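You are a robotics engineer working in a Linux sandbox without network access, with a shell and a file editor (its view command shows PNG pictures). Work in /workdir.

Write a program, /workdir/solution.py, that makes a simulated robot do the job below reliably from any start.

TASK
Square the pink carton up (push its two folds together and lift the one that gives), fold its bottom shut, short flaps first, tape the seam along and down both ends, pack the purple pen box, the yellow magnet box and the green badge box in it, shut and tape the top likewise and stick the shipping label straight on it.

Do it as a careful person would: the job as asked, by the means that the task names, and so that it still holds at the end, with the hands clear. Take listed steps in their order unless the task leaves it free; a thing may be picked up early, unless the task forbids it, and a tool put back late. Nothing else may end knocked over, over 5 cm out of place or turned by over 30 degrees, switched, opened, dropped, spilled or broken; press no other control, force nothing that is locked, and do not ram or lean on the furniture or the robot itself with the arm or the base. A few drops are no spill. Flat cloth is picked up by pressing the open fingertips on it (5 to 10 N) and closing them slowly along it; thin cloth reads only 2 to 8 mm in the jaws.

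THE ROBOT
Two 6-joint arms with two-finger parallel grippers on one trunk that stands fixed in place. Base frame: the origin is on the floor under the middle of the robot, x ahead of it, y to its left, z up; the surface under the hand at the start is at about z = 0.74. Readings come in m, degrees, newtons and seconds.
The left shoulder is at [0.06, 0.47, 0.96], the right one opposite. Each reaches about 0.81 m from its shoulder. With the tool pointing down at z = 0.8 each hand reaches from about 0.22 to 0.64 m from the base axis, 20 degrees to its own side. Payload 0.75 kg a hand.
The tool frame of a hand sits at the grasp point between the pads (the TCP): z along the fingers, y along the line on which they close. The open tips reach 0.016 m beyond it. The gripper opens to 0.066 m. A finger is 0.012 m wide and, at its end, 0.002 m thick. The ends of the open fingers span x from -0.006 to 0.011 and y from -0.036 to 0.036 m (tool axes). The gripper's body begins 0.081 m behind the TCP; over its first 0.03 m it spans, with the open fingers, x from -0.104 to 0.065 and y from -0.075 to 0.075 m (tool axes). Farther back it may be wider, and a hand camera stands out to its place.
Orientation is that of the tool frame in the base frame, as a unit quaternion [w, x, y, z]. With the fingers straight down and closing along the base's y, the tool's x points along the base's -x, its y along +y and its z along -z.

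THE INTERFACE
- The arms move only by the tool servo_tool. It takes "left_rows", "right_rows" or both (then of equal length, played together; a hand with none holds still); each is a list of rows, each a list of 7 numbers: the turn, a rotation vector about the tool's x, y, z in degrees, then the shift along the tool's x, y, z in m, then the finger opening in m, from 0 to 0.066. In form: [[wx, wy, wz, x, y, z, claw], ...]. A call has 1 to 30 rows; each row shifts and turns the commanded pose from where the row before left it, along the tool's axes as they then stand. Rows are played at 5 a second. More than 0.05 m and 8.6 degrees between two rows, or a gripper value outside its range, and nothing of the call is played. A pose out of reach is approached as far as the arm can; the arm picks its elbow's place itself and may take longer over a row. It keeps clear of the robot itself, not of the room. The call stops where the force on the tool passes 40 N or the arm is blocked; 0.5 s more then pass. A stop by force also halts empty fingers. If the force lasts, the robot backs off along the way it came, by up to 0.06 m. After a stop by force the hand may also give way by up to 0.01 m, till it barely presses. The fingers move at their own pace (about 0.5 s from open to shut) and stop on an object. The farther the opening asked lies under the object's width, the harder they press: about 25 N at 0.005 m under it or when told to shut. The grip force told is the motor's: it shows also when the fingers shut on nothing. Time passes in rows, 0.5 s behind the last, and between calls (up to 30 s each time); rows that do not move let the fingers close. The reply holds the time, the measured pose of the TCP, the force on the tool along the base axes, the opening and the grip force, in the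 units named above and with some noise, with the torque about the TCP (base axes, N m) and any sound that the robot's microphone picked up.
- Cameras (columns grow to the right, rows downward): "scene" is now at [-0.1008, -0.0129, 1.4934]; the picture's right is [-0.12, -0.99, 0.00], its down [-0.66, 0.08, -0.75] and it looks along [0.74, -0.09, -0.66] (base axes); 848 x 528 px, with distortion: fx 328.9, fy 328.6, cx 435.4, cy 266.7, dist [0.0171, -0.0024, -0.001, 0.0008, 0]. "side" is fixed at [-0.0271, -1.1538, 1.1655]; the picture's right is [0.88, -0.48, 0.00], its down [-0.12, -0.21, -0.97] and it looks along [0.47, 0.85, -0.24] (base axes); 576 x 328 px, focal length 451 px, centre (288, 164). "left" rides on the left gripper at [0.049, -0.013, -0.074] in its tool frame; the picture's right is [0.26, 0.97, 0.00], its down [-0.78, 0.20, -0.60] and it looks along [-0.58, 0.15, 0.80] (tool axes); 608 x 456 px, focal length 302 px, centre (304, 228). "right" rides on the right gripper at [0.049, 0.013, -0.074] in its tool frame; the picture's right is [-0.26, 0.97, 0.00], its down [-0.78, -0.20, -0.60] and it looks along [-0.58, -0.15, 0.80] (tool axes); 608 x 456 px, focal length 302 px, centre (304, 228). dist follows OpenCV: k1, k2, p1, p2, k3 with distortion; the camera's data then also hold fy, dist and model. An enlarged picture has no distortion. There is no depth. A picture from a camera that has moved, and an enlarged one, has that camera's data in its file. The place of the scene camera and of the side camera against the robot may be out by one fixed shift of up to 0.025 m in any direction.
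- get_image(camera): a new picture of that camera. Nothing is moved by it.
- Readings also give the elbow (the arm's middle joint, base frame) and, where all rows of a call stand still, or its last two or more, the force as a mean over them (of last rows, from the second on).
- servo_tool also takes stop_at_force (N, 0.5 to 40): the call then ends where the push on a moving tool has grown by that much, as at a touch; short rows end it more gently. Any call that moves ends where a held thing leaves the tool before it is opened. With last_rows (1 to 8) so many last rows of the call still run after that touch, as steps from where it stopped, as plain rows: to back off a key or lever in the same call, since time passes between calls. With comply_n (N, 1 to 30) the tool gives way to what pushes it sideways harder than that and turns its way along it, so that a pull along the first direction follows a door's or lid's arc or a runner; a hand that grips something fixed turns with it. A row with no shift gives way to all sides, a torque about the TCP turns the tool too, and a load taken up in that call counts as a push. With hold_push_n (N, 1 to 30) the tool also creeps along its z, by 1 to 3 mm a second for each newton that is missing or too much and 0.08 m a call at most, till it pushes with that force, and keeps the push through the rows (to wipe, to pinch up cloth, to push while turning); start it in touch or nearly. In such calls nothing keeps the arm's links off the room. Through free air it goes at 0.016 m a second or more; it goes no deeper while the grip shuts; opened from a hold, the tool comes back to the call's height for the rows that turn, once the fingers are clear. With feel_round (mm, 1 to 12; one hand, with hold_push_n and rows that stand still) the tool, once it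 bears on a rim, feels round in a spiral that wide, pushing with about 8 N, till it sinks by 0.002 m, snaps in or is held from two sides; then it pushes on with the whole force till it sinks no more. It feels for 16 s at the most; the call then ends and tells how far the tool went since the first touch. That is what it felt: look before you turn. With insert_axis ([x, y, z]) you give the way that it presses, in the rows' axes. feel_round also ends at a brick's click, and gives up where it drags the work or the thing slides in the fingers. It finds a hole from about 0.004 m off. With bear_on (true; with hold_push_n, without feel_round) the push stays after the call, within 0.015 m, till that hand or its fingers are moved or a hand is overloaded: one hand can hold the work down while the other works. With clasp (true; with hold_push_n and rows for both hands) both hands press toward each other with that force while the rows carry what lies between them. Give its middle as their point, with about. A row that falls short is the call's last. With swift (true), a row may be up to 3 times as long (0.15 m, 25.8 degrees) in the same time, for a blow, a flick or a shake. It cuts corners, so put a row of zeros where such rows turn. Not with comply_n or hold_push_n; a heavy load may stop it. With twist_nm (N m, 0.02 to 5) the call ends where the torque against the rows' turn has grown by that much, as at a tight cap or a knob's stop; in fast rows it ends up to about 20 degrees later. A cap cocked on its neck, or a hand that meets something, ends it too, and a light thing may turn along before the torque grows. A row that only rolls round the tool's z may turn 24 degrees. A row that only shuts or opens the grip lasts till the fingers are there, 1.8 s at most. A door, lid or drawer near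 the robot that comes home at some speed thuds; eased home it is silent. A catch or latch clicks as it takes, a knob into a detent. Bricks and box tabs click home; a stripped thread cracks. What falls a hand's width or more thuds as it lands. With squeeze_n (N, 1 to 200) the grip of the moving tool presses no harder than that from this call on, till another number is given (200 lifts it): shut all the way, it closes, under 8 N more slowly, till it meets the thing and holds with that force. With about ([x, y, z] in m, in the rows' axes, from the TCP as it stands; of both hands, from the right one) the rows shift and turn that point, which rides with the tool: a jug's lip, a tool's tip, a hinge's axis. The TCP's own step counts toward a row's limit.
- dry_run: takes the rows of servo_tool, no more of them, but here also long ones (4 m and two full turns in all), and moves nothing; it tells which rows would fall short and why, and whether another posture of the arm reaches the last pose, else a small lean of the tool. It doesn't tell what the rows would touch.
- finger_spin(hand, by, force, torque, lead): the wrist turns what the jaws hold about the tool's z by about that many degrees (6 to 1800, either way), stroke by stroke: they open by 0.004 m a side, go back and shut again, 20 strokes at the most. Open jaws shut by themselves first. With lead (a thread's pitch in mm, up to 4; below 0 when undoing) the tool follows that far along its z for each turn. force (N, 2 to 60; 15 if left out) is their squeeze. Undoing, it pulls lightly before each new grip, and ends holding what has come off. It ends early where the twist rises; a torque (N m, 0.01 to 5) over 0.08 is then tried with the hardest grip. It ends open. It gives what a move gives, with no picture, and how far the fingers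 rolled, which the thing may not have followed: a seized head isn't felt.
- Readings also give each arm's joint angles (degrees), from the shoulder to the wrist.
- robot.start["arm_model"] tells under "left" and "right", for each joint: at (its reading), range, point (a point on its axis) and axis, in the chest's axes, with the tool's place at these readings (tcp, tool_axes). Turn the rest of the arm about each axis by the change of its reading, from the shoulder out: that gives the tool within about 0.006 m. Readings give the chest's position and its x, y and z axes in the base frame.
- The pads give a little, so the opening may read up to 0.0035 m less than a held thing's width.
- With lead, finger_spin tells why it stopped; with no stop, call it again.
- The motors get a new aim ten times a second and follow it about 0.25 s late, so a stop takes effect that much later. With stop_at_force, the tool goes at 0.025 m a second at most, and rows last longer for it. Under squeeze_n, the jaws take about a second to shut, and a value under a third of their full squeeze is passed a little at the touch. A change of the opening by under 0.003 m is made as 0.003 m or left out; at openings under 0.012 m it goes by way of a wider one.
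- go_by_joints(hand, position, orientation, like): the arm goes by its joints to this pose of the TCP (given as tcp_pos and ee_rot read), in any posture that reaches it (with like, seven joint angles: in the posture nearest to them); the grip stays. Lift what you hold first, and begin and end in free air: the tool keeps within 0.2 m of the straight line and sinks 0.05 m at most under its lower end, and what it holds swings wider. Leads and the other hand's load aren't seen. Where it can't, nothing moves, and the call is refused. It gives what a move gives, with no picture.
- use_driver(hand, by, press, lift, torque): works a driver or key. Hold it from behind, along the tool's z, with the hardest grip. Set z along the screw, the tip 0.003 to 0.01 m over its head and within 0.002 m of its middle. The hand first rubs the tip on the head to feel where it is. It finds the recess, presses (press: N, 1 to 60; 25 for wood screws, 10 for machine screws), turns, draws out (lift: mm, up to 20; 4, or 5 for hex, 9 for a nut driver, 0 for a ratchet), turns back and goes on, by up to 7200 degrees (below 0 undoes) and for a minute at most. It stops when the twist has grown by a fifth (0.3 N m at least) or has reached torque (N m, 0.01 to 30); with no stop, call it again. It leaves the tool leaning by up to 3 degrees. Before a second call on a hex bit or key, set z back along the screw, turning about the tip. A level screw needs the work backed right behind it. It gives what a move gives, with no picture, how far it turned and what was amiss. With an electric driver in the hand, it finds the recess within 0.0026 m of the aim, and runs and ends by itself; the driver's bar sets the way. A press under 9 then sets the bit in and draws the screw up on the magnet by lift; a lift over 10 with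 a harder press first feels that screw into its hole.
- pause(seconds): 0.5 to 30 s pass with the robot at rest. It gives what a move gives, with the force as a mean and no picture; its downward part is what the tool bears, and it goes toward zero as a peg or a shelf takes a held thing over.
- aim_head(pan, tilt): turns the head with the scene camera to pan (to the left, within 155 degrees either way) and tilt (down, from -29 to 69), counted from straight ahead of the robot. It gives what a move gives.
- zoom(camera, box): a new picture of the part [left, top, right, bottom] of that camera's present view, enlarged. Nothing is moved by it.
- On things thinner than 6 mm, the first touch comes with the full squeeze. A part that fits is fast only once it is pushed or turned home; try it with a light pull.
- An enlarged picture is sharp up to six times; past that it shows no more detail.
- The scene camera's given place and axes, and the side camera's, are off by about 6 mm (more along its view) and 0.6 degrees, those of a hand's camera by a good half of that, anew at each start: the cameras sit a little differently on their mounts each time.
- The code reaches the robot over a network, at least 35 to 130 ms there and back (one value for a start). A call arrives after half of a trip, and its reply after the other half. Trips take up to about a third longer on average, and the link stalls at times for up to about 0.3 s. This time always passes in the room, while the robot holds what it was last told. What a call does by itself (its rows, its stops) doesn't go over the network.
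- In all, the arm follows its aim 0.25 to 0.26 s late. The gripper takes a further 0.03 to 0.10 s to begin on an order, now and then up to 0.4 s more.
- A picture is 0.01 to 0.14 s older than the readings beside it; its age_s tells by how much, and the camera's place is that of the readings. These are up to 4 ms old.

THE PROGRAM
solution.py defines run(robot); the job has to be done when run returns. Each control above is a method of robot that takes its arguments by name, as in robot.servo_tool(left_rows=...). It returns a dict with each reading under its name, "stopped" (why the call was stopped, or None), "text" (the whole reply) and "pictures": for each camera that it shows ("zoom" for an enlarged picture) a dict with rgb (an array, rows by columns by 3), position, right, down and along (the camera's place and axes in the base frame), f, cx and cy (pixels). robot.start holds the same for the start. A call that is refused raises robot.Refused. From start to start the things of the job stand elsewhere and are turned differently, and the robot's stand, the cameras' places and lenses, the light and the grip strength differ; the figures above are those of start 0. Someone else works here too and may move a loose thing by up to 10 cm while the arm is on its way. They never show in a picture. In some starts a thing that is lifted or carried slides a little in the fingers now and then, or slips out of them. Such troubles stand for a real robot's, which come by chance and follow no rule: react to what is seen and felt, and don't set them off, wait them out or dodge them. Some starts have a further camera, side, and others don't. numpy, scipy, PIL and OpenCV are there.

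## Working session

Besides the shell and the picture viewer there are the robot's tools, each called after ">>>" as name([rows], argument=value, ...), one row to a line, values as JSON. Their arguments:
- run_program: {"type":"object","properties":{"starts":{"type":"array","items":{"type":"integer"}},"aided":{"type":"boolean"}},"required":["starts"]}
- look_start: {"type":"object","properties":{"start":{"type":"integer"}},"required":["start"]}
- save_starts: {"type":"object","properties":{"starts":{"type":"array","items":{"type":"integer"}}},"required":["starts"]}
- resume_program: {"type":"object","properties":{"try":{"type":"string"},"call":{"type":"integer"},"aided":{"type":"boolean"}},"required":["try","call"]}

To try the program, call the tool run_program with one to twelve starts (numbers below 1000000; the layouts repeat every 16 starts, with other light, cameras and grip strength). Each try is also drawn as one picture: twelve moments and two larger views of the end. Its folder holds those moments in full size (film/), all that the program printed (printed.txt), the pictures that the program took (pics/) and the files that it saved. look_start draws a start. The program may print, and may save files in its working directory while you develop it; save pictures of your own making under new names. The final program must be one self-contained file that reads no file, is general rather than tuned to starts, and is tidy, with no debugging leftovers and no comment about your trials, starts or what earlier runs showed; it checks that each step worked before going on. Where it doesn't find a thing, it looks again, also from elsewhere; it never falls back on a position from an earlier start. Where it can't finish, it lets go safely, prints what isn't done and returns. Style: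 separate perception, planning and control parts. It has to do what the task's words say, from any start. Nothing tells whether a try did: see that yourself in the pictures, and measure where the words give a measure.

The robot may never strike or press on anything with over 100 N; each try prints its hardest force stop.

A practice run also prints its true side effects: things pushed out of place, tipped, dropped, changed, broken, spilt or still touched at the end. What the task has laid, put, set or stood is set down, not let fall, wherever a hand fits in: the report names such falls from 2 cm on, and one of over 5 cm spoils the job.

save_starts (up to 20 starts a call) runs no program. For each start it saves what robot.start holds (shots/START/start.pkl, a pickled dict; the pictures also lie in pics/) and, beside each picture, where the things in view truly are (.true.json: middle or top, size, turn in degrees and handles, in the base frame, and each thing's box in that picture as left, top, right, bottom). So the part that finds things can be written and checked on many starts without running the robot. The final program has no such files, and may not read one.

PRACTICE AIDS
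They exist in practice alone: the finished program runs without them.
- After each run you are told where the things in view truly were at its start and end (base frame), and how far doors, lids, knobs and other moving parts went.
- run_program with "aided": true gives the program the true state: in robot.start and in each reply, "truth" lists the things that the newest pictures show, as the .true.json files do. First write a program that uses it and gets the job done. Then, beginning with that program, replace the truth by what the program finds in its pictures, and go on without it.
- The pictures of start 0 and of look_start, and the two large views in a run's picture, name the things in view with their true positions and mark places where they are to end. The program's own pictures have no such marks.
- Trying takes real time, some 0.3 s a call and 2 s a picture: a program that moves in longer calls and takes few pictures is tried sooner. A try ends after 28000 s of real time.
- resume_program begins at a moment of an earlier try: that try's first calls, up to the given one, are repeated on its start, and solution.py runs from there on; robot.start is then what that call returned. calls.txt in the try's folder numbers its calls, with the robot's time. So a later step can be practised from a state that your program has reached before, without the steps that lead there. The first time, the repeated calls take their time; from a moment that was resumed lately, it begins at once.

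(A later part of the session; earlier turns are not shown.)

```bash
cd /workdir; cat dev/plan.py
```

```text
from core import *

# ------------------------------------------------------- the things' shapes

TABLE = 0.74
LENGTH, WIDTH, HEIGHT, FLAP, CARD = 0.24, 0.17, 0.101, 0.085, 0.004
SHORT_HINGE, LONG_HINGE = 0.0465, 0.0515     # from the carton's middle, along its tube
LID = LONG_HINGE + CARD / 2                  # the outside of the shut long flaps
ON_FLAPS, UPRIGHT = TABLE + FLAP + LONG_HINGE, TABLE + LID    # height of the carton's middle
ROLLER = 0.012
BOXES = {'purple': (0.165, 0.036, 0.03), 'yellow': (0.075, 0.05, 0.032), 'green': (0.055, 0.05, 0.036)}
HAND_SHAPE = np.array([[0, s * 0.036, TIP] for s in (-1, 1)] + [[0, s * 0.076, -0.08] for s in (-1, 1)] + [[0.064, 0, -0.07], [-0.104, 0, -0.09]])
LABEL, FEEDER = (0.114, 0.076), (0.118, 0.12, 0.075)


class Place(namedtuple('Place', 'middle yaw size', defaults=[None])):
    """An upright frame: u along the thing, a across it to the left."""

    @property
    def u(self):
        return along(self.yaw)

    @property
    def a(self):
        return along(self.yaw + 90)

    def at(self, u=0.0, a=0.0, z=0.0):
        return self.middle + self.u * u + self.a * a + Z * z

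    def toward(self, other, t):
        return Place(self.middle + (other.middle - self.middle) * t, self.yaw + wrap(other.yaw - self.yaw) * t)

    def near(self, other, distance, turn, period=360):
        return np.linalg.norm(other.middle - self.middle) < distance and abs(wrap(other.yaw - self.yaw, period)) < turn


# ---------------------------------------------------------------- planning

def tips(point, R, grip=None, push=(0, 0, 0)):
    """The way that puts the fingertips at point."""
    return Way(point - R @ Z * TIP, R, grip, np.array(push, float))


def follow(hand, q, ways):
    """The least room, in degrees, that the joints have along the ways when they begin at q."""
    room = joint_room(q)
    for a, b in zip(ways, ways[1:]):
        steps = 1 + int(max(np.linalg.norm(b.p - a.p) / 0.03, angle_between(a.R, b.R) / 10))
        for t in np.arange(1, steps + 1) / steps:
            after = inverse(hand, a.p + (b.p - a.p) * t, slerp(a.R, b.R, t), q)
            if after is None:
                return -90.0
            room, q = min(room, joint_room(after), 45 - np.abs(after - q).max(), abs(after[4]) - 4), after
    return room


def best_posture(hand, ways):
    """The joints to begin with that leave most room along the ways, and that room."""
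    q = inverse(hand, ways[0].p, ways[0].R, np.array([0, 0, 90, 0, 60, 0]))
    if q is None:
        return None, -90.0
    postures = (q, np.r_[q[:3], wrap(q[3] + 180), -q[4], wrap(q[5] + 180)])
    return max(((q, follow(hand, q, ways)) for q in postures), key=lambda result: min(result[1], 15) + (result[0][4] > 0))


def in_a_row(plan):
    """A plan is a list of ways, or a tuple of such lists, one for each stage."""
    return sum(plan, []) if isinstance(plan, tuple) else plan


def roomiest(hand, plans):
    """The first plan that leaves the joints room enough, or else the one that leaves most."""
    best = None
    for plan in plans:
        room = best_posture(hand, in_a_row(plan))[1]
        if best is None or room > best[0]:
            best = room, plan
        if room >= 12:
            break
    return best[1]


def lifted(way, by):
    return Way(way.p + by, way.R, way.grip, np.zeros(3))


def plan_retreat(hand, q, back):
    """Back along the fingers, and then up as far as is needed to clear the carton and the arm reaches."""
    p, R = forward(hand, q)
    ways = [Way(p, R)]
    for point in [p - R @ Z * back + Z * 0.01] + [np.r_[(p - R @ Z * back)[:2], z] for z in np.arange(p[2] + 0.06, 1.09, 0.04)]:
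        if follow(hand, q, ways + [Way(point, R)]) > 1:
            ways.append(Way(point, R))
    return ways


def flap_point(carton, inward, angle, radius, off=0.0):
    """A point off the outside of the upper flap that shuts toward inward, and the way to push it."""
    long = abs(inward @ carton.a) > 0.5
    hinge = carton.at(z=LONG_HINGE if long else SHORT_HINGE) - inward * ((WIDTH if long else LENGTH) + CARD) / 2
    normal = inward * cosd(angle) - Z * sind(angle)
    return hinge + (Z * cosd(angle) + inward * sind(angle)) * radius - normal * off, normal


def plan_showing(hand, eye):
    """Postures in which the shut fingers show their point to the eye."""
    s = HANDS[hand]
    for x, y, z, toward, lean in ((0.4, 0.32, 0.85, 180, 20), (0.32, 0.3, 0.93, -70, 80), (0.52, 0.3, 0.87, -90, 45),
                                  (0.42, 0, 0.85, -90, 35), (0.43, -0.01, 0.96, -112, 85), (0.3, 0.05, 1, -95, 45),
                                  (0.36, 0.2, 0.86, 90, 35), (0.46, 0.2, 0.93, -10, 88), (0.3, -0.1, 0.94, -25, 88)):
        point = np.array([x, s * y, z])
        yield tips(point, frame(leaning(along(s * toward), lean) @ Z, x=eye - point), SHUT)


def outline(place, step=0.01):
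    """Points round a thing's footprint."""
    us, across = (np.linspace(-s / 2, s / 2, int(s / step) + 2) for s in place.size[:2])
    return np.array([place.at(u, a) for u in us for a in across if u in us[[0, -1]] or a in across[[0, -1]]])


def distance_to(points, places):
    """How far the nearest of the points lies from the things' footprints."""
    return min(np.linalg.norm(np.maximum(np.abs((points - place.middle) @ np.array([place.u, place.a]).T)
                                         - np.array(place.size[:2]) / 2, 0), axis=1).min() for place in places)


def plan_box_grip(box, pitch, roll=0.0, above=0.0, grip=None):
    """The fingertips on both long sides of a box."""
    return tips(box.at(z=above), rot(box.u, roll) @ leaning(box.u, pitch), grip)


def choose_box_grip(box, others, pitch):
    """The box's frame turned to suit the left hand, and the hand's pitch and roll: as near to upright as it reaches."""
    best = None
    for turn in range(0, 360, 90 if box.size[0] < OPEN - 0.01 else 180):
        place = box._replace(yaw=wrap(box.yaw + turn))
        crowded = max(0, 0.015 - distance_to(np.array([place.at(u, a) for u in (-0.012, 0.012) for a in (-0.045, 0.045)]), others))
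        for more in (0, 8, -8, 16, -16, 24, -24, 36, -36):
            for roll in (0, 5, -5, 10, -10, 20, -20):
                ways = [plan_box_grip(place, pitch + more, roll, above) for above in (0.09, 0)]
                cost = abs(more) + 3 * abs(roll) + abs(wrap(place.yaw + 30)) / 10 + 4000 * crowded + 15 * (turn % 180 > 0)
                if (best is None or cost < best[0]) and best_posture('left', ways)[1] > 8:
                    best = cost, place, pitch + more, roll
    require(best is not None, 'a box is out of reach')
    return best[1:]


def plan_parking(box, others):
    """The nearest free place to the left of the work."""
    places = [Place(np.array([x, y, box.middle[2]]), -15, box.size) for x in (0.38, 0.42, 0.46, 0.5) for y in np.arange(0.27, 0.43, 0.025)]

    def cost(place):
        crowded = max(0, 0.045 - distance_to(outline(place), others))
        return np.linalg.norm(place.middle - box.middle) + 20 * crowded + 5 * max(0, 0.36 - place.at(-box.size[0] / 2)[0])
    return min(places, key=cost)


def plan_drag(flat, goal, hand):
    """A hand comes down on the flat carton, draws it to goal and rises again."""
    def ways(u, z, swing, lean):
        def on(place, above, push=(0, 0, 0)):
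            return tips(place.at(u, 0, z + above), leaning(along(place.yaw + swing), lean), OPEN, push)
        pull = 3 * unit(goal.at(u) - flat.at(u)) - Z * 9
        return [on(flat, 0.09), on(flat, 0.015), on(flat, 0, -Z * 9), *(on(flat.toward(goal, t), 0, pull) for t in (0.1, 0.4, 0.7, 1)),
                on(goal, 0, -Z * 6), on(goal, 0.003), on(goal, 0.09)]
    if hand == 'right':
        return ways(0.2, 0.015, 90, 12)
    return roomiest(hand, (ways(-0.075, 0.011, swing, lean) for swing, lean in ((25, 30), (45, 33), (60, 36), (60, 42))))


def plan_fold(flat, hand, point, lean, push=(0, 0, 0)):
    """Both fingers of a hand against a fold, with the edge of their flanks at point."""
    s = HANDS[hand]
    R = frame(s * flat.u * sind(lean) - Z * cosd(lean), x=-flat.u)
    p = point - R @ fold_contact(hand)
    lowest = min((p + R @ [x, 0, TIP])[2] for x in (-0.005, 0.01))
    return Way(p + Z * max(0, TABLE - lowest), R, OPEN, np.array(push, float))


def fold_contact(hand):
    """Where a fold meets the fingers' flanks, in the tool's axes."""
    return np.array([-0.005, 0, 0.013] if hand == 'left' else [0.011, 0, 0.008])


def plan_corner(flat, fold, angle, push):
    """The right hand's flanks over the corner that rises as the tube opens to angle from its left fold."""
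    lean, up = np.interp(angle, (30, 75, 92), (4, -18, -38)), np.interp(angle, (30, 92), (0, 0.012))
    corner = fold + flat.u * (LENGTH + CARD) + (flat.u * cosd(angle) + Z * sind(angle)) * (WIDTH + CARD)
    way = plan_fold(flat, 'right', corner, lean, push)
    return way._replace(p=way.p - way.R @ [0.31 * up, 0, -up])


def plan_pinch(carton, hand, flare, lean, grip=None, out=0.0, force=0.0):
    """A hand round the edge of the long flap of its side, with the flap turned outward by flare."""
    s = HANDS[hand]
    point, normal = flap_point(carton, -s * carton.a, -flare, FLAP - 0.024)
    R = rot(carton.u, -s * (3 + 0.45 * min(flare, 20))) @ leaning(carton.u, lean)
    return tips(point - carton.u * 0.07 + carton.a * s * out, R, grip, -normal * force)


def plan_carry(carton, goal, hand, flare, bend):
    """A hand's ways to pinch its flap, to draw the carton to goal, and to bend the flap outward and let go."""
    def stages(lean):
        take = plan_pinch(carton, hand, flare, lean)
        draw = [lifted(plan_pinch(carton.toward(goal, t), hand, flare, lean), Z * 0.004) for t in np.linspace(0, 1, 5)]
        bent = [plan_pinch(goal, hand, angle, lean, 0.03, 0.013, angle / 14) for angle in (25, 50) if bend]
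        free = plan_pinch(goal, hand, 22 if bend else flare, lean, 0.05)
        return ([lifted(take, Z * 0.05)._replace(grip=OPEN), take], draw + [plan_pinch(goal, hand, flare, lean)],
                bent, [free, lifted(free, Z * 0.05)])
    return roomiest(hand, map(stages, (30, 34, 38, 42) if hand == 'left' else (-5, -15)))


def plan_short_flap(carton, hand, last):
    """From outside the short flap at the hand's end to well past shut, with the fingers' ends square to it at first."""
    inward, ways = HANDS[hand] * carton.u, []
    for angle, radius, lean, swing, off, force in (
            (0, 0.066, 74, 0, 0.035, 0), (3, 0.066, 74, 0, 0.004, 1), (30, 0.064, 62, 0, 0.004, 3), (55, 0.058, 46, 0, 0.004, 4),
            (90, 0.05, 28, -10, 0.005, 4), (120, 0.047, 14, -20, 0.008, 4), (last, 0.047, 5, -20, 0.011, 4)):
        point, normal = flap_point(carton, inward, angle, radius, off)
        ways.append(tips(point, leaning(rot(Z, swing) @ inward, lean), 0.025, normal * force))
    return ways


def plan_long_flap(carton, hand, stances):
    inward, ways = -HANDS[hand] * carton.a, []
    for angle, radius, lean, off, force in stances:
        point, normal = flap_point(carton, inward, angle, radius, off)
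        swing = np.interp(angle, (30, 90), (4, 14)) if hand == 'left' else max(0, -22 - carton.yaw) + np.interp(angle, (0, 30, 55), (0, 4, 0))
        ways.append(tips(point - carton.u * (0.005 if hand == 'left' else 0.02), leaning(rot(Z, swing) @ inward, lean), 0.04, normal * force))
    return ways


def plan_hold(carton, stances):
    """The left hand's fingertips over the carton's top, leaning in from its near end or, swung round, from its side."""
    return [tips(carton.at(u, a, LID + z), leaning(along(carton.yaw - swing), lean), grip, -Z * force)
            for u, a, z, swing, lean, grip, force in stances]


def plan_wedge(carton):
    """The fingers' flanks lie over the near short flap's hinge, which keeps that flap down and the carton in place."""
    above, near, down = plan_hold(carton, [(-0.1, 0.028, z, 8, 58, 0.014, 0) for z in (0.1, 0.03)] + [(-0.093, 0.028, -0.002, 8, 58, 0.014, 0)])
    return [above, near] + [down._replace(push=-Z * 9 - carton.u * 1.5 - carton.a * brace) for brace in (0, 1, 1.5, 1, 0)]


def plan_back_stop(carton):
    """Close to the left long flap's hinge the left hand takes up the push on the right one."""
    return plan_long_flap(carton, 'left', [(0, 0.1, 80, 0.075, 0), (0, 0.034, 86, 0.04, 0), (0, 0.034, 86, 0.012, 0.3)] + [
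        (0, radius, 86, 0.006, force) for radius, force in ((0.031, 2.5), (0.03, 3.9), (0.03, 2.6), (0.03, 0.5))])


def plan_first_flap(carton):
    return plan_long_flap(carton, 'right', [(0, 0.1, 80, 0.075, 0), (0, 0.068, 88, 0.06, 0), (0, 0.068, 88, 0.04, 0), (0, 0.065, 84, 0.005, 2.5),
                                            (30, 0.062, 62, 0.005, 4.5), (55, 0.06, 45, 0.004, 4.5), (90, 0.058, 29, 0.003, 13)])


def plan_climb(carton):
    """From the wedge over the left long flap."""
    return plan_hold(carton, [(-0.105, 0.03, 0.04, 8, 52, 0.014, 0), (-0.11, 0.06, 0.115, 35, 34, 0.04, 0), (-0.03, 0.15, 0.115, 75, 55, 0.04, 0)])


def plan_second_flap(carton):
    return plan_long_flap(carton, 'left', [(0, 0.069, 86, 0.055, 0), (0, 0.069, 82, 0.006, 1.5), (30, 0.067, 65, 0.005, 4),
                                           (55, 0.063, 57, 0.005, 4.5), (90, 0.058, 52, 0.004, 7)])


def plan_straddle(carton):
    """The left hand presses both long flaps down, a finger on each side of the seam."""
    return plan_long_flap(carton, 'left', [(60, 0.06, 55, 0.012, 0)]) + plan_hold(carton, [
        (-0.04, 0.06, 0.075, 60, 46, OPEN, 0), (-0.06, 0.035, 0.08, 35, 34, OPEN, 0), (-0.075, 0.01, 0.075, 10, 46, OPEN, 0),
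        (-0.075, 0.006, 0.035, 10, 48, OPEN, 1), (-0.075, 0, 0.004, 10, 48, OPEN, 11)])


def plan_side_hold(carton):
    """The left hand keeps the carton in place, beside the tape's track."""
    return plan_hold(carton, [(-0.075, 0, 0.025, 10, 48, 0.02, 0), (-0.06, 0.066, 0.03, 35, 36, 0.012, 0),
                              (-0.01, 0.066, 0.025, 62, 48, 0.012, 0), (-0.01, 0.066, 0.003, 62, 48, 0.012, 13)])


def plan_clasp(middle, axis, half, turn, hand, tilt, force=0.0):
    """A hand on the wall that lies half from the middle along axis, rolled about the axis by turn."""
    inward = HANDS[hand] * axis
    R = rot(np.cross(Z, inward), tilt) @ rot(axis, turn) @ leaning(inward, 90)
    return tips(middle - inward * half, R, 0.05, inward * force)


def plan_slide(carton, goal, hand):
    """Clasp the carton by its long walls, and slide it to goal."""
    def ways(tilt):
        def on(share, off, above, force=0.0):
            place = carton.toward(goal, share)
            return plan_clasp(place.at(-0.05, 0, 0.012 + above), -place.a, WIDTH / 2 + CARD + off, 0, hand, tilt, force)
        return [on(0, 0.035, 0.13), on(0, 0.025, 0), *(on(share, 0, 0, 5) for share in (0, 0.5, 1)), on(1, 0.025, 0), on(1, 0.035, 0.13)]
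    return roomiest(hand, map(ways, (20, 32, 44)))


def plan_stand_up(tube, goal):
    """The left hand pinches the lying tube's upper long flap, and swings the tube onto its top flaps."""
    def ways(swing, side):
        def on(share, turn, bend, above=0.0, back=0.0, grip=None):
            place = tube.toward(goal, share)
            body, flap = rot(place.u, -turn), rot(place.u, bend - turn)
            height = TABLE + (LONG_HINGE + FLAP) * sind(turn) + (WIDTH / 2 + CARD) * cosd(turn)
            hinge = np.r_[place.middle[:2], height + above] + body @ (Z * (WIDTH + CARD) / 2 - place.a * LONG_HINGE)
            R = flap @ frame(along(place.yaw + 90 - swing), y=side * Z)
            return tips(hinge - place.u * 0.045 - flap @ place.a * (FLAP - 0.024) - R @ Z * back, R, grip)
        return [on(0, 0, -8, 0.06, 0.06, OPEN), on(0, 0, -5, 0, 0.05), on(0, 0, -4),
                on(0, 8, 0, 0.012), on(0.1, 28, 2, 0.02), on(0.3, 50, 2, 0.02), on(0.65, 70, 2, 0.02), on(1, 90, 2, 0.018),
                on(1, 90, 0, -0.002), on(1, 90, 0, grip=0.04), on(1, 90, 0, 0, 0.06)]
    return roomiest('left', (ways(swing, side) for swing in (15, 24, 32) for side in (1, -1)))


def plan_turn_over(carton, goal, hand):
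    """Clasp the carton by its long walls, and turn it onto its bottom."""
    half, first, last = WIDTH / 2 + CARD, carton.at(z=-0.012), goal.at(z=0.012)
    high, turn = carton.toward(goal, 0.5), 180 if hand == 'left' else 155
    high = Place(np.r_[high.middle[:2], 0.96], high.yaw)
    return [plan_clasp(*step[:4], hand, *step[4:]) for step in (
        (first + Z * 0.12, -carton.a, half + 0.06, turn, 15), (first, -carton.a, half + 0.025, turn, 10),
        (first, -carton.a, half, turn, 10, 6), (first + Z * 0.04, -carton.a, half, turn, 5, 6),
        *((high.middle, -high.a, half, turn - done, 0, 6) for done in (0, 60, 120, 180)),
        (last + Z * 0.025, -goal.a, half, turn - 180, 17, 6), (last, -goal.a, half, turn - 180, 20, 6),
        (last, -goal.a, half + 0.03, turn - 180, 20), (last + Z * 0.15, -goal.a, half + 0.07, turn - 180, 25))]


PACKING = {'purple': (-0.033, -0.04, 5, -22), 'yellow': (-0.056, 0.032, -7, 17), 'green': (0.018, 0.032, 12, 17)}


def plan_packing(carton, name, size, above, force=0.0):
    """The left hand with a box over its place in the carton, leaning so as to clear the flaps."""
    u, a, pitch, roll = PACKING[name]
    _, width, height = size
    rest = 2 * CARD - LID + (height * cosd(roll) + width * abs(sind(roll))) / 2
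    u, pitch = np.interp(above, (0.02, 0.07), (u, u / 3)), np.interp(above, (0.02, 0.11), (pitch, max(pitch, 3)))
    roll = np.interp(above, (0.11, 0.21), (roll, min(roll, -8)))
    return plan_box_grip(Place(carton.at(u, a, rest), carton.yaw), pitch, roll, above)._replace(push=-Z * force)


GUN_GRIP, GUN_MASS, GUN_WEIGHT = np.array([-0.2, 0.033, -0.004]), np.array([-0.12, 0.045, 0]), 4.5
GUN_ROLL, GUN_HANDLE = np.array([-0.107, 0.0615, 0]), np.array([-0.235, 0.033, 0])
GUN_PLATE = np.array([[x, y, -0.028] for x, y in ((-0.185, 0.016), (-0.185, 0.07), (-0.073, 0.07), (0.003, 0.006), (-0.003, -0.004))])
GUN_RESTS = ((0, 0), (0, 180), (22, -90), (6, 90))    # rise of the roller's end and turn about the handle
GUN_LEVEL = 0.029    # of its middle plane, as it lies
GUN_FLEX = 8.5       # degrees by which the handle yields in the fingers, per N m
GUN_CREEP = 0.01     # how far it creeps through them while a strip is laid
GRIP_AXES = frame([cosd(92), 0, -sind(92)], x=X)


class Hold(namedtuple('Hold', 'grip axes')):
    """The gun's grip point and its axes (x from the handle to the roller, y toward the blade) in the tool's axes."""

    @property
    def roller(self):
        return self.grip - self.axes @ GUN_GRIP

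    def moved(self, aside, swing):
        return Hold(self.grip + self.axes @ Z * aside, self.axes @ rot(Y, swing))


FRESH_HOLD = Hold(np.zeros(3), GRIP_AXES.T @ rot(Z, -2))


def plan_gun_lift(gun):
    """From above the lying gun to its handle, and on till it stands upright on its roller."""
    lying = rot(Z, gun.yaw)
    grip = Way(gun.middle + lying @ GUN_GRIP, lying @ rot(X, 8) @ GRIP_AXES, 0.05, np.zeros(3))
    end, raised = -Z * 0.026, []
    for roll, pitch, yaw, up in ((18, 10, -10, 0), (40, 16, -25, 0), (70, 24, -40, 0.001), (88, 30, -48, 0.003), (90, 35, -52, 0.07)):
        R = rot(Z, yaw) @ lying @ rot(Y, pitch) @ rot(X, roll)
        raised.append(Way(gun.middle + end + Z * (up + ROLLER * sind(roll)) + R @ (GUN_GRIP - end), R @ GRIP_AXES, SHUT, np.zeros(3)))
    return [lifted(grip, Z * 0.12), lifted(grip, Z * 0.035), grip], raised


def plan_gun_pinch(point, across, pitch, roll, side):
    """The fingers close along the heading across, pitched toward where a gun that lies on its plate has its roller."""
    ahead = along(across - 90)
    return Way(point, rot(ahead, roll) @ frame(ahead * sind(pitch) - Z * cosd(pitch), y=side * along(across)), None, np.zeros(3))


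def plan_gun_fetches(roller, axes, place):
    """Plans for a fallen gun, the best first: each has the ways down to it, those to carry it and those to lay it down."""
    on_edge = abs(axes[2, 1]) > abs(axes[2, 2])
    across, ahead = heading(axes[:, 2 if on_edge else 1]), along(heading(axes[:, 0]))
    handle, head, clearing = roller + axes @ [-0.25, 0.033, 0], roller + axes @ [-0.008, 0.008, 0], place.at(-0.19, 0.033)

    def hang_and_lay(grip, side, turn):
        hanging = clearing + Z * 0.285
        return ([grip._replace(p=np.r_[(0.8 * handle + 0.2 * hanging)[:2], hanging[2]])]
                + [plan_gun_pinch(hanging, across + turn * t, 0, 0, side) for t in np.linspace(0, 1, 4)],
                [plan_gun_pinch(place.at(-0.25 * cosd(slope), 0.033, 0.25 * sind(slope) + above), across + turn, lean, 0, side)
                 for slope, above, lean in ((58, 0.04, 50), (52, 0, 45), (25, 0, 25), (0, 0, 8))])

    def tip_over(grip, side, turn):
        there = clearing - rot(Z, turn) @ ahead * 0.1 + Z * 0.015
        return ([lifted(grip, Z * 0.01), plan_gun_pinch(there + along(across + turn) * 0.03, across + turn, 0, 0, side)],
                [plan_gun_pinch(there, across + turn, 0, 48, side)])

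    def haul(grip, side, turn):
        return [grip], [plan_gun_pinch(np.r_[(clearing + ahead * 0.12)[:2], grip.p[2] + 0.003], across, 0, 0, side)]

    home = wrap(place.yaw + 90 - across)
    by_handle = (handle, tip_over, (0, 50, -50)) if on_edge else (handle, hang_and_lay, (home, home - 360 * np.sign(home)))
    for point, move, turns in (by_handle, (head + Z * 0.008, haul, (0,))):
        for roll, pitch, side, turn in product((0, 12, -12, 22, -22), (0, 20, -20, 35, -35), (1, -1), turns):
            grip = plan_gun_pinch(point, across, pitch, roll, side)
            yield [lifted(grip, Z * above) for above in (0.11, 0.04, 0)], *move(grip, side, turn)


def choose_gun_fetch(roller, axes, place, carton):
    """The first plan that the right arm reaches with the hand clear of the carton."""
    for plan in plan_gun_fetches(roller, axes, place):
        grip = plan[0][-1]
        low = [point for point in grip.p + HAND_SHAPE @ grip.R.T if point[2] < carton.middle[2] + LID + FLAP / 2]
        if distance_to(np.array(low), [carton]) > 0.005 and best_posture('right', in_a_row(plan))[1] > 6:
            return plan
    raise Trouble('the tape gun lies out of reach')


def gun_flex(axes, push):
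    """The turn of the gun in the fingers, in its own axes, under its weight and a push of its roller."""
    torque = np.cross(GUN_MASS - GUN_GRIP, axes.T @ -Z * GUN_WEIGHT) + np.cross(-GUN_GRIP, axes.T @ -np.asarray(push, float))
    return rot(Z, GUN_FLEX * torque[2])


def gun_axes(travel, tilt):
    """The gun upright, its handle leaning by tilt toward the way of travel."""
    return frame(np.cross(Z, travel), x=-Z * cosd(tilt) - travel * sind(tilt))


def gun_way(hold, roller, travel, tilt, push=(0, 0, 0)):
    """The way that puts the gun's roller at a point."""
    axes = gun_axes(travel, tilt)
    R = axes @ gun_flex(axes, push).T @ hold.axes.T
    return Way(roller + axes @ GUN_GRIP - R @ hold.grip, R, SHUT, np.array(push, float))


def held_gun(hold, p, R, push):
    """The roller and the axes of the gun in a tool at p, R."""
    unloaded = R @ hold.axes
    axes = unloaded @ gun_flex(unloaded, push)
    return p + R @ hold.grip - axes @ GUN_GRIP, axes


def plan_tape(carton, hold, u, z, tilt, along_push=0.0, down=0.0, a=0.0):
    return gun_way(hold, carton.at(u, a, LID + z), -carton.u, tilt, carton.u * along_push - Z * down)


def top_tilt(u):
    return float(np.interp(u, (-0.09, -0.03, 0.04, 0.106), (54, 38, 25, 15)))


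def plan_gun_approach(carton, hold):
    """Low over the table, round the carton's corner to its far end."""
    low = TABLE + 0.06 - carton.at(z=LID)[2]
    return [plan_tape(carton, hold, 0.19, low, tilt, a=a) for a, tilt in ((-0.2, 30), (-0.13, 0))] + [plan_tape(carton, hold, 0.19, -0.044, -15, a=-0.13)]


def plan_gun_return(carton, hold, roller):
    """The gun's ways to get clear of the carton, and those toward its place."""
    u, a, z = np.array([carton.u, carton.a, Z]) @ (roller - carton.at(z=LID))
    beside = plan_tape(carton, hold, 0.19, TABLE + 0.06 - carton.at(z=LID)[2], 30, a=-0.2)
    if u > LENGTH / 2 or a < -WIDTH / 2:
        return [plan_tape(carton, hold, 0.19, z, -5, a=min(a, side)) for side in (0, -0.13)], [beside]
    past = [plan_tape(carton, hold, 0.14, 0.04, 30, a=-0.15), beside]
    if u > -0.1:
        return [plan_tape(carton, hold, u, 0.05, np.interp(u, (-0.09, 0.1), (45, 12)))], past
    over = plan_tape(carton, hold, -0.05, 0.06, 25)
    return ([plan_tape(carton, hold, *stance) for stance in ((-0.155, z, 42), (-0.18, max(z, -0.02), 42), (-0.18, 0.05, 35))],
            [over._replace(R=rot(carton.u, 16) @ over.R)] + past)


def plan_far_look(carton):
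    """The right hand's camera looks at the carton's far end."""
    points = (carton.at(u, a, LID + 0.025) for u, a in ((0.225, -0.11), (0.205, -0.125), (0.19, -0.145)))
    return roomiest('right', ([Way(point, leaning(unit((carton.at(LENGTH / 2) - point) * [1, 1, 0]), 0), OPEN)] for point in points))


def plan_label_grip(label, u, z, tilt, grip=None):
    """The left hand's fingertips above and under a label, u from its near end."""
    return tips(label.at(u - LABEL[0] / 2, 0, z), frame(label.u * cosd(tilt) - Z * sind(tilt), x=-label.a), grip)


def plan_peeling(label):
    """The ways to the end of the label that stands out from its feeder, and those that lift it off."""
    return ([plan_label_grip(label, u, z, 18, 0.03) for u, z in ((-0.04, 0.08), (-0.03, 0), (0.012, 0))],
            [plan_label_grip(label, u, z, 18) for u, z in ((0.012, 0.03), (0, 0.08), (-0.06, 0.14))])


def label_spot(carton):
    return Place(carton.at(0, -0.039, LID), carton.yaw)


def plan_laying(carton):
    """The drooping label's free end touches down first; then the hand sinks, lets go and draws back."""
    return [plan_label_grip(label_spot(carton), *stance) for stance in (
        (0.03, 0.15, 18), (0.03, 0.08, 18), (0.03, 0.056, 18), (0.02, 0.035, 22), (0.015, 0.012, 28),
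        (0.015, 0.016, 28, 0.016), (-0.03, 0.025, 28), (-0.05, 0.12, 35))]


def plan_smoothing(label, u, above, force=0.0):
    return tips(label.at(u, 0, above), leaning(label.u, -15), 0.045, -Z * force)
```

```bash
cd /workdir; cat dev/vision.py
```

```text
from plan import *

from scipy.ndimage import binary_fill_holes
from scipy.optimize import least_squares

# -------------------------------------------------------------- perception

POINT = np.array([0.003, 0, TIP])    # the middle of the shut fingers' ends, in the tool's axes
COLOURS = {'pink': (350, 21, 0.17), 'purple': (269, 24, 0.22), 'yellow': (48, 9, 0.3), 'green': (116, 30, 0.22),
           'orange': (28, 10, 0.5), 'teal': (183, 16, 0.33)}    # hue, its spread, least saturation


class Screen(np.ndarray):
    """The corners of a solid that hides those before it in a list."""


class View:
    """A picture with its colours balanced, and the camera that took it."""

    def __init__(self, picture, white, correction=np.zeros(6)):
        self.position = picture['position'] + correction[:3]
        self.axes = turned(correction[3:]) @ np.array([picture['right'], picture['down'], picture['along']])
        self.f, self.centre = picture['f'], np.array([picture['cx'], picture['cy']])
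        self.rgb = cv2.GaussianBlur(picture['rgb'].astype(np.float32), (0, 0), 1.0) / np.float32(white)
        hue, saturation, self.value = cv2.split(cv2.cvtColor(self.rgb, cv2.COLOR_RGB2HSV))
        self.masks = {name: (np.abs(wrap(hue - middle)) < spread) & (saturation > least) & (saturation * self.value > 0.06)
                      for name, (middle, spread, least) in COLOURS.items()}
        self.coloured = np.any(list(self.masks.values()), axis=0)
        self.dark = (self.value < 0.45) & ~self.coloured
        self.plain = ~self.coloured & ~self.dark
        self.tape = (np.abs(hue - 28) < 13) & (saturation > 0.34)

    def project(self, points):
        local = (np.asarray(points) - self.position) @ self.axes.T
        return self.centre + self.f * local[..., :2] / np.maximum(local[..., 2:], 0.02)

    def on_level(self, pixels, z):
        """Where the pixels' rays meet the height z."""
        rays = np.c_[(np.asarray(pixels) - self.centre) / self.f, np.ones(len(pixels))] @ self.axes
        return self.position + rays * (z - self.position[2]) / np.minimum(rays[:, 2:], -1e-3)

    def pixel_size(self, point):
        return (point - self.position) @ self.axes[2] / self.f

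    def cover(self, solids):
        """The pixels that convex solids take up."""
        canvas = np.zeros(self.value.shape, np.uint8)
        for points in solids:
            cv2.fillConvexPoly(canvas, cv2.convexHull(np.int32(self.project(points) * 16)), int(not isinstance(points, Screen)), shift=4)
        return canvas

    def layer(self, colour, behind=False):
        """Where a colour is seen, and where it would be: the plain background, or that behind, shows round it."""
        _, parts, statistics, _ = cv2.connectedComponentsWithStats(np.uint8(self.masks[colour]))
        areas = np.r_[0, statistics[1:, cv2.CC_STAT_AREA]]
        mask = (areas > areas.max() / 12)[parts]
        enclosed = binary_fill_holes(cv2.morphologyEx(np.uint8(mask), cv2.MORPH_CLOSE, np.ones((9, 9))))
        return mask, mask | (self.plain | behind) & ~enclosed


def blobs(mask, least=30):
    """The outlines of a mask's parts, the largest first."""
    outlines = cv2.findContours(np.uint8(mask), cv2.RETR_EXTERNAL, cv2.CHAIN_APPROX_NONE)[0]
    return sorted((o[:, 0] for o in outlines if cv2.contourArea(o) > least), key=cv2.contourArea, reverse=True)


def filled_in(outline, shape):
    return cv2.fillConvexPoly(np.zeros(shape, np.uint8), cv2.convexHull(outline), 1) > 0


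def rectangle(points):
    """The smallest rectangle round points on one level, with u along its longer side, and its sides."""
    middle, sides, angle = cv2.minAreaRect(np.float32(points[:, :2]))
    return Place(np.r_[middle, points[0, 2]], wrap(angle + 90 * (sides[1] > sides[0]), 180)), sorted(sides, reverse=True)


def fit(view, layers, model, guess, spread, grains):
    """Make the outlines of model(values), a list of solids for each layer, match the picture, from coarse to fine.

    Gives the values, and the share of the model's visible area that does not match.
    """
    guess, spread = np.array(guess, float), np.array(spread, float)
    corners = np.vstack(sum(model(guess), []))
    size, pixels = view.pixel_size(corners.mean(0)), view.project(corners)
    low = np.maximum(pixels.min(0) - 0.05 / size, 0).astype(int)
    high = np.maximum(pixels.max(0) + 0.05 / size, low + 1).astype(int)
    window = np.s_[low[1]:high[1], low[0]:high[0]]
    seen, known = (np.float32([layer[k][window] for layer in layers]) for k in (0, 1))
    if min(seen.shape[1:]) * size < 0.04:
        return guess, 1.0

    def drawn(x):
        return np.float32([view.cover(solids)[window] for solids in model(guess + x * spread)]) * known

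    def residuals(x, grain):
        scale = min(1, size / grain)
        small = [cv2.GaussianBlur(cv2.resize(image, None, fx=scale, fy=scale, interpolation=cv2.INTER_AREA), (0, 0), 1)
                 for image in drawn(x) - seen]
        return np.r_[np.ravel(small) * 0.25 * (grain / 0.002) ** 1.2, x]

    x = np.zeros(len(guess))
    reach = [np.abs(view.project(np.vstack(sum(model(guess + step), []))) - pixels).max() * size for step in np.diag(spread / 10)]
    for grain in grains:
        steps = np.diag(np.minimum(0.05 * grain / np.maximum(reach, 1e-6), 1))
        now = residuals(x, grain)
        for _ in range(8):
            slopes = np.array([(residuals(x + step, grain) - residuals(x - step, grain)) / (2 * step.sum()) for step in steps])
            change = -np.linalg.solve(slopes @ slopes.T, slopes @ now)
            trials = [(x + change * share, residuals(x + change * share, grain)) for share in (0.4, 1, 2)]
            best, after = min(trials, key=lambda trial: trial[1] @ trial[1])
            if after @ after > 0.998 * (now @ now):
                break
            x, now = best, after
    model_area = drawn(x)
    return guess + x * spread, np.abs(model_area - seen).sum() / max(model_area.sum(), 1)


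# the things' shapes as lists of convex solids

def block(middle, axes, size):
    return np.array([middle + axes @ (np.multiply([x, y, z], size) / 2) for x in (-1, 1) for y in (-1, 1) for z in (-1, 1)])


def drum(middle, axes, radius, length):
    return np.array([middle + axes @ (along(angle) * radius + Z * z) for angle in range(0, 360, 15) for z in (-length / 2, length / 2)])


def carton_solids(eye, middle, u, v, shear, flaps, others):
    """A tube and its flaps' faces toward the eye: those at one end stand at the given angles, the others all alike."""
    across, axis, body, faces = u * cosd(shear) + v * sind(shear), np.cross(u, v), [], []
    normal = np.cross(across, axis)
    walls = {'left': (across * WIDTH, v, u, LENGTH, LONG_HINGE), 'right': (-across * WIDTH, -v, u, LENGTH, LONG_HINGE),
             'far': (u * LENGTH, normal, across, WIDTH, SHORT_HINGE), 'near': (-u * LENGTH, -normal, across, WIDTH, SHORT_HINGE)}
    for name, (offset, out, side, length, hinge) in walls.items():
        for end, angle in ((axis, flaps.get(name, 0)), (-axis, others)):
            crease, outside = middle + (offset + out * CARD) / 2 + end * hinge, out * cosd(angle) + end * sind(angle)
            body += [crease + (out * CARD + side * length * s) / 2 for s in (-1, 1)]
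            start = crease + outside * np.sign((eye - crease) @ outside) * CARD / 2
            faces.append(np.array([start + side * s * (length - CARD) / 2 + (end * cosd(angle) - out * sind(angle)) * r
                                   for s in (-1, 1) for r in (-CARD / 2, FLAP)]))
    return [np.array(body)] + faces


def gun_solids(roller, axes):
    """The orange parts, roll and tape, and the teal ones, hub and handle."""
    roll = roller + axes @ GUN_ROLL
    web = np.vstack([drum(roller, axes, ROLLER, 0.048), block(roll + axes @ [-0.009, -0.051, 0], axes, np.array([0, 0, 0.048]))])
    return [[drum(roll, axes, 0.054, 0.048), web],
            [drum(roll, axes, 0.036, 0.05), block(roller + axes @ GUN_HANDLE, axes, np.array([0.12, 0.024, 0.036]))]]


# finding things in a view

def find_fingertips(view, p, R):
    """The pixel of the shut fingers' point, by the match of their dark wedge; None if it does not stand out."""
    def wedge(length):
        return [[p + R @ [POINT[0] + x * (0.006 + 0.2 * back), y * (0.0012 + 0.33 * back), TIP - back]
                 for back in (0, length) for x in (-1, 1) for y in (-1, 1)]]

    tip = view.project(p + R @ POINT)
    size = view.pixel_size(p)
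    inside, band = view.cover(wedge(0.014)), int(0.012 / size) | 1
    outside = cv2.dilate(inside, cv2.getStructuringElement(cv2.MORPH_ELLIPSE, (band, band))) > view.cover(wedge(0.04))
    if not inside.any():
        return None
    x, y, w, h = cv2.boundingRect(np.uint8(outside) | inside)
    template = np.float32(inside / inside.sum() - outside / outside.sum())[y:y + h, x:x + w]
    scores = cv2.matchTemplate(np.clip((0.85 - view.value) / 0.3, 0, 1) * ~view.coloured, template, cv2.TM_CCORR)
    rows, columns = np.indices(scores.shape)
    _, best, _, at = cv2.minMaxLoc(scores * (np.hypot(columns - x, rows - y) * size < 0.08))
    return tip + at - [x, y] if best > 0.68 else None


def calibration(sightings):
    """The camera's shift and turn, and each arm's joint offsets, that bring the fingertips onto their pixels."""
    spread = np.array([0.015] * 3 + [0.5] * 3 + [1, 0.3, 0.5, 2.5, 2, 0] * 2)

    def split(x):
        camera, *offsets = np.split(x * spread, 3)
        return camera, dict(zip(HANDS, offsets))

    def misses(x):
        camera, offsets = split(x)
        for view, hand, q, pixel in sightings:
            p, R = forward(hand, q + offsets[hand])
            local = turned(camera[3:]) @ view.axes @ (p + R @ POINT - view.position - camera[:3])
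            yield local[:2] - (pixel - view.centre) / view.f * local[2]

    while all(sum(hand == sighting[1] for sighting in sightings) >= 5 for hand in HANDS):
        x = least_squares(lambda x: np.r_[np.ravel(list(misses(x))) / 0.001, x], np.zeros(len(spread))).x
        off = np.linalg.norm(list(misses(x)), axis=1)
        if off.max() < 0.003:
            return split(x)
        sightings = sightings[:off.argmax()] + sightings[off.argmax() + 1:]
    return None


def table_white(picture):
    """The colour of the table, which stands for grey: the commonest of the light and pale ones."""
    samples = cv2.resize(np.float32(picture['rgb']), (32, 20), interpolation=cv2.INTER_AREA).reshape(-1, 3) + 1
    samples = samples[samples.max(1) > 0.45 * np.percentile(samples.max(1), 90)]
    paleness = samples.min(1) / samples.max(1)
    samples = samples[paleness > 0.85 * np.percentile(paleness, 85)]
    looks = np.log(samples) - np.log(samples).mean(1, keepdims=True) * 0.75
    alike = np.abs(looks[:, None] - looks).max(2) < 0.04
    return np.median(samples[alike[alike.sum(1).argmax()]], axis=0)


def find_table_edge(view):
    """How far ahead the table begins."""
    xs = np.arange(0.2, 0.45, 0.002)
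    pixels = np.float32(view.project([[[x, y, TABLE] for x in xs] for y in np.linspace(-0.45, 0.4, 40)]))
    grey = cv2.remap(np.float32(view.plain & (view.value > 0.88)), pixels, None, cv2.INTER_NEAREST).mean(0)
    return xs[np.argmax(grey > grey.max() / 2)] if grey.max() > 0.25 else None


def on_table(view, mask, z, depth=0.82):
    """The mask's parts, largest first, as points on a level; those beyond the work's part of the table are left out."""
    for outline in blobs(cv2.morphologyEx(np.uint8(mask), cv2.MORPH_CLOSE, np.ones((3, 3)))):
        points = view.on_level(outline, z)
        if 0.22 < points[:, 0].mean() < depth and abs(points[:, 1].mean()) < 0.75:
            yield outline, points


def find_box(view, name):
    """A box's place and its size as it lies, on its bottom or on a side."""
    length, width, height = BOXES[name]
    pixels = [outline for outline, _ in on_table(view, view.masks[name], TABLE + height / 2)]
    if not pixels:
        return None
    near = [p for p in pixels if np.linalg.norm(p.mean(0) - pixels[0].mean(0)) * view.pixel_size(X / 2 + Z * TABLE) < length]
    whole = filled_in(np.vstack(near), view.value.shape)
    first = rectangle(view.on_level(np.vstack(near), TABLE + height / 2))[0]
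    layers, results = [(whole, whole | view.plain)], []
    for k, size in enumerate(([length, width, height], [length, height, width], [width, height, length])):
        for turn in (0, 45, 90, 135) if length < 0.1 else (0,):
            (x, y, yaw), misfit = fit(view, layers, lambda v: [[block([v[0], v[1], TABLE + size[2] / 2], rot(Z, v[2]), size)]],
                                      [*first.middle[:2], first.yaw + turn], [0.02, 0.02, 40], (0.003, 0.001))
            results.append((misfit + 0.03 * (k > 0), Place(np.array([x, y, TABLE + size[2] / 2]), wrap(yaw, 180), size)))
        if min(misfit for misfit, _ in results) < 0.07:
            break
    misfit, box = min(results, key=lambda result: result[0])
    return box if misfit < 0.25 else None


def find_label(view, ground, z):
    """The bright label that lies level at the height z, within the outline of a mask."""
    for outline, points in on_table(view, ground, z):
        within = filled_in(outline, view.value.shape)
        paper = cv2.morphologyEx(np.uint8(within & view.plain & (view.value > 0.8)), cv2.MORPH_CLOSE, np.ones((5, 5)))
        for inner, points in on_table(view, cv2.morphologyEx(paper, cv2.MORPH_OPEN, np.ones((7, 7))), z):
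            first, sides = rectangle(points)
            if abs(sides[0] - LABEL[0]) < 0.025 and abs(sides[1] - LABEL[1]) < 0.03:
                (x, y, yaw), misfit = fit(view, [(cv2.fillPoly(np.zeros_like(paper), [inner], 1), within)],
                                          lambda v: [[block([v[0], v[1], z], rot(Z, v[2]), [*LABEL, 0])]],
                                          [*first.middle[:2], first.yaw], [0.02, 0.02, 20], (0.003, 0.001))
                if misfit < 0.15:
                    return Place(np.array([x, y, z]), wrap(yaw, 180))
    return None


def find_fed_label(view):
    feeder = cv2.morphologyEx(np.uint8((view.value < 0.62) & ~view.coloured), cv2.MORPH_OPEN, np.ones((3, 3)))
    return find_label(view, feeder, TABLE + FEEDER[2])


def find_lying_gun(view):
    """The roller and the axes of the gun: on its side plate as a rule, but after a fall on any of its sides."""
    level, layers = TABLE + GUN_LEVEL, [view.layer('orange'), view.layer('teal')]
    handle = next((points.mean(0) for _, points in on_table(view, view.masks['teal'], level, 0.95)), None)
    rolls = [points.mean(0) for _, points in on_table(view, view.masks['orange'], level, 0.95) if min(rectangle(points)[1]) > 0.04]
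    if handle is None or not rolls:
        return None
    roll = min(rolls, key=lambda roll: np.linalg.norm(roll - handle))

    def matched(rise, turn, yaw):
        resting = rot(Y, -rise) @ rot(X, turn)
        height = TABLE + 0.004 * cosd(turn) ** 2 - np.vstack(sum(gun_solids(np.zeros(3), resting), []))[:, 2].min()

        def pose(v):
            axes = rot(Z, v[2]) @ resting
            return np.r_[v[:2] - (axes @ GUN_ROLL)[:2], height], axes

        def solids(v):
            roller, axes = pose(v)
            plate = (roller + GUN_PLATE @ axes.T).view(Screen)
            return [layer + [plate] * int((view.position - plate[0]) @ axes[:, 2] < 0) for layer in gun_solids(roller, axes)]

        values, misfit = fit(view, layers, solids, [*roll[:2], yaw], [0.03, 0.03, 15], (0.012, 0.005, 0.0015))
        return misfit, pose(values)

    results = []
    for more in (0, 25, -25, 180):
        for rise, turn in GUN_RESTS:
            if not any(misfit < 0.25 for misfit, _ in results):
                results.append(matched(rise, turn, heading(roll - handle) - 12 * cosd(turn) + more))
    print('   gun misfit', [round(float(r[0]), 2) for r in results][-6:], np.round(min(results, key=lambda r: r[0])[1][0], 3), np.round(min(results, key=lambda r: r[0])[1][1][2], 1))  # dev
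    misfit, gun = min(results, key=lambda result: result[0])
    return gun if misfit < 0.42 else None


def find_held_gun(view, carton, hold, p, R, push):
    """How the gun sits in a tool at p, R: it may have swung round the line on which the fingers close."""
    def solids(v):
        return gun_solids(*held_gun(hold.moved(*v), p, R, push))
    (orange, known), teal = (view.layer(colour, view.masks['pink']) for colour in ('orange', 'teal'))
    clear = view.cover([block(carton.at(z=LID - 0.03), rot(Z, carton.yaw), [LENGTH + 0.02, 0.064, 0.06])]) == 0
    values, misfit = fit(view, [(orange & clear, known & clear), teal], solids, [0, 0], [0.002, 8], (0.012, 0.005, 0.002))
    print('   held', np.round(values[0] * 1000), np.round(values[1], 1), round(misfit, 2))  # dev
    return hold.moved(*values) if misfit < 0.7 else None


def pink_middle(view, z):
    return next((points.mean(0) for outline, points in on_table(view, view.masks['pink'], z) if max(rectangle(points)[1]) > 0.15), None)


def find_tube(view):
    """The misfit of a carton that lies on a long wall, its place, and how far it has opened."""
    middle, results = pink_middle(view, TABLE + 0.06), []
    if middle is None:
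        return None

    def place(v):
        return Place(np.array([v[0], v[1], TABLE + CARD + WIDTH / 2 * sind(v[3])]), v[2])
    for yaw, shear in ((-90, 85), (-90, 15), (-65, 10), (-90, 45), (-65, 85), (-115, 85), (-115, 10), (-40, 85)):
        values, misfit = fit(view, [view.layer('pink')], lambda v: [carton_solids(view.position, place(v).middle, place(v).u, Z, v[3], {}, 0)],
                             [*middle[:2], yaw, shear], [0.05, 0.05, 20, 30], (0.015, 0.006, 0.002))
        results.append((misfit, place(values), values[3]))
        if misfit < 0.025:
            break
    print('   tube', [(round(float(r[0]), 3), round(r[2])) for r in results])  # dev
    best = min(results, key=lambda result: result[0])
    return best if best[0] < 0.12 else None


def find_carton(view, guess, flaps):
    """The misfit of a carton that stands as high as guess, its place, and the angles of its upper flaps."""
    height, layers, results = guess.middle[2], [view.layer('pink')], []
    spread = [0.03, 0.03, 15, 3 if height > UPRIGHT else 0.3, 12, 12, 12, 12]

    def solids(v):
        carton = Place(np.array([v[0], v[1], height]), v[2])
        return [carton_solids(view.position, carton.middle, carton.u, carton.a, v[3], dict(zip(flaps, v[4:])), 0 if height > UPRIGHT else 90)]

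    middle = pink_middle(view, height)
    if middle is None:
        return None
    for start, turn in [(guess.middle, 0)] + [(middle, turn) for turn in (0, 30, -30, 60, -60, 90)]:
        values, misfit = fit(view, layers, solids, [*start[:2], wrap(guess.yaw + turn + 45, 180) - 45, 90, *flaps.values()], spread, (0.012, 0.005))
        for k in range(4, 8):
            for angle in (-20, 0, 30, 55, 90):
                trial, less = fit(view, layers, solids, np.r_[values[:k], angle, values[k + 1:]], spread, ())
                if less < misfit - 0.005:
                    values, misfit = trial, less
        results.append(fit(view, layers, solids, values, spread, (0.005, 0.002)))
        if results[-1][1] < 0.08:
            break
    values, misfit = min(results, key=lambda result: result[1])
    print('   carton', [round(float(r[1]), 3) for r in results], np.round(values[:2] * 1000), np.round(values[2:]))  # dev
    carton = Place(np.r_[values[:2], height], values[2], (LENGTH + 2 * CARD, WIDTH + 2 * CARD))
    return (misfit, carton, dict(zip(flaps, np.minimum(values[4:], 95)))) if misfit < 0.12 else None


def find_standing(view, guess, flaps):
    """The place of a carton that stands on its flaps; False if it is lying."""
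    standing = find_carton(view, guess, flaps)
    lying = None if standing and standing[0] < 0.03 else find_tube(view)
    if standing and (not lying or standing[0] < lying[0]):
        return standing[1]
    return False if lying else None


def shows_taped_top(view):
    """Whether a strip of tape lies on top of a carton that stands on its flaps."""
    return any(max(rectangle(points)[1]) > 0.2 for _, points in on_table(view, view.tape, ON_FLAPS + LID))


def find_packed(view, carton, name):
    """True if the box shows in the carton's mouth; else its place on the table."""
    mouth = view.cover([block(carton.at(z=LID + FLAP / 2), rot(Z, carton.yaw), [LENGTH, WIDTH, FLAP])]) > 0
    inside, area = view.masks[name] & mouth, view.pixel_size(carton.middle) ** 2
    if cv2.morphologyEx(np.uint8(inside), cv2.MORPH_OPEN, np.ones((3, 3))).sum() * area > max(4e-5, view.masks[name].sum() * area / 2):
        return True
    return find_box(view, name)


def taped(view, points):
    """The share of the rows of points that lie under tape."""
    return np.mean(cv2.remap(np.uint8(view.tape), np.float32(view.project(points)), None, cv2.INTER_NEAREST).mean(1) > 0.6)


def seam_is_taped(view, carton):
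    return taped(view, [[carton.at(u, a, LID) for a in np.linspace(-0.015, 0.015, 7)] for u in np.arange(-0.11, 0.111, 0.004)]) > 0.95


def end_is_taped(view, carton, end):
    """Whether the tape runs down the far (1) or the near (-1) end."""
    print('   leg', end, ''.join('.#'[int(taped(view, [[carton.at(end * (LENGTH / 2 + CARD), a, LID - d) for a in np.linspace(-0.015, 0.015, 7)]]))] for d in np.arange(0, 0.1, 0.005)))  # dev
    return taped(view, [[carton.at(end * (LENGTH / 2 + CARD), a, LID - down) for a in np.linspace(-0.015, 0.015, 7)]
                        for down in np.arange(0.014, 0.037, 0.002)]) > 0.8


class Eyes:
    """Finds things with the head's camera and, where that fails, from elsewhere."""

    WHOLE = (np.array([0.48, -0.08, TABLE]), 0.38)
    OPEN_FLAPS = {'left': -15, 'right': -15, 'near': 0, 'far': 0}

    def __init__(self, arms):
        self.arms, self.correction, self.pan = arms, np.zeros(6), None

    def turn_head(self, pan):
        if pan != self.pan:
            self.arms.call('aim_head', pan=pan, tilt=50)
            self.pan, self.overview = pan, self.arms.call('get_image', camera='scene')['pictures']['scene']

    def zoom(self, point, half):
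        """A picture that reaches half above and below a point."""
        whole = View(self.overview, 255, self.correction)
        size = np.array(whole.value.shape[::-1])
        reach = size * min(half / whole.pixel_size(point) / size[1], 0.49)
        middle = np.clip(whole.project(point), reach, size - reach)
        return self.arms.call('zoom', camera='scene', box=np.int32([middle - reach, middle + reach]).ravel().tolist())['pictures']['zoom']

    def view(self, point, half):
        self.turn_head(0)
        return View(self.zoom(point, half), self.white, self.correction)

    def hand_view(self, hand):
        arm = self.arms[hand]
        picture, (p, R) = self.arms.call('get_image', camera=hand)['pictures'][hand], forward(hand, arm.q - arm.offset)
        placed = {key: arm.R @ R.T @ picture[key] for key in ('right', 'down', 'along')}
        return View({**picture, **placed, 'position': arm.p + arm.R @ R.T @ (picture['position'] - p)}, table_white(picture))

    def views(self, point, half):
        yield self.view(point, half)
        for pan in (0, 20, -20):
            self.turn_head(pan)
            yield View(self.zoom(*self.WHOLE), self.white, self.correction)
        yield from map(self.hand_view, HANDS)

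    def find(self, what, finder, point=WHOLE[0], half=WHOLE[1]):
        found = next((found for found in map(finder, self.views(point, half)) if found is not None), None)
        require(found is not None, f'the {what} is not to be seen')
        return found

    def balance(self):
        self.turn_head(0)
        self.white = table_white(self.zoom(*self.WHOLE))

    def sighting(self, hand):
        """The view and the pixel of a hand's shut fingertips, with its joints as they read."""
        arm = self.arms[hand]
        view = self.view(arm.tip, 0.11)
        pixel = find_fingertips(view, arm.p, arm.R)
        return [] if pixel is None else [(view, hand, arm.q, pixel)]

    def boxes(self, names):
        view = self.view(*self.WHOLE)
        return {name: find_box(view, name) or self.find(f'{name} box', lambda view: find_box(view, name)) for name in names}

    def carton(self, guess, flaps):
        return self.find('carton', lambda view: find_carton(view, guess, flaps), guess.at(z=0.01), 0.22)[1:]
```

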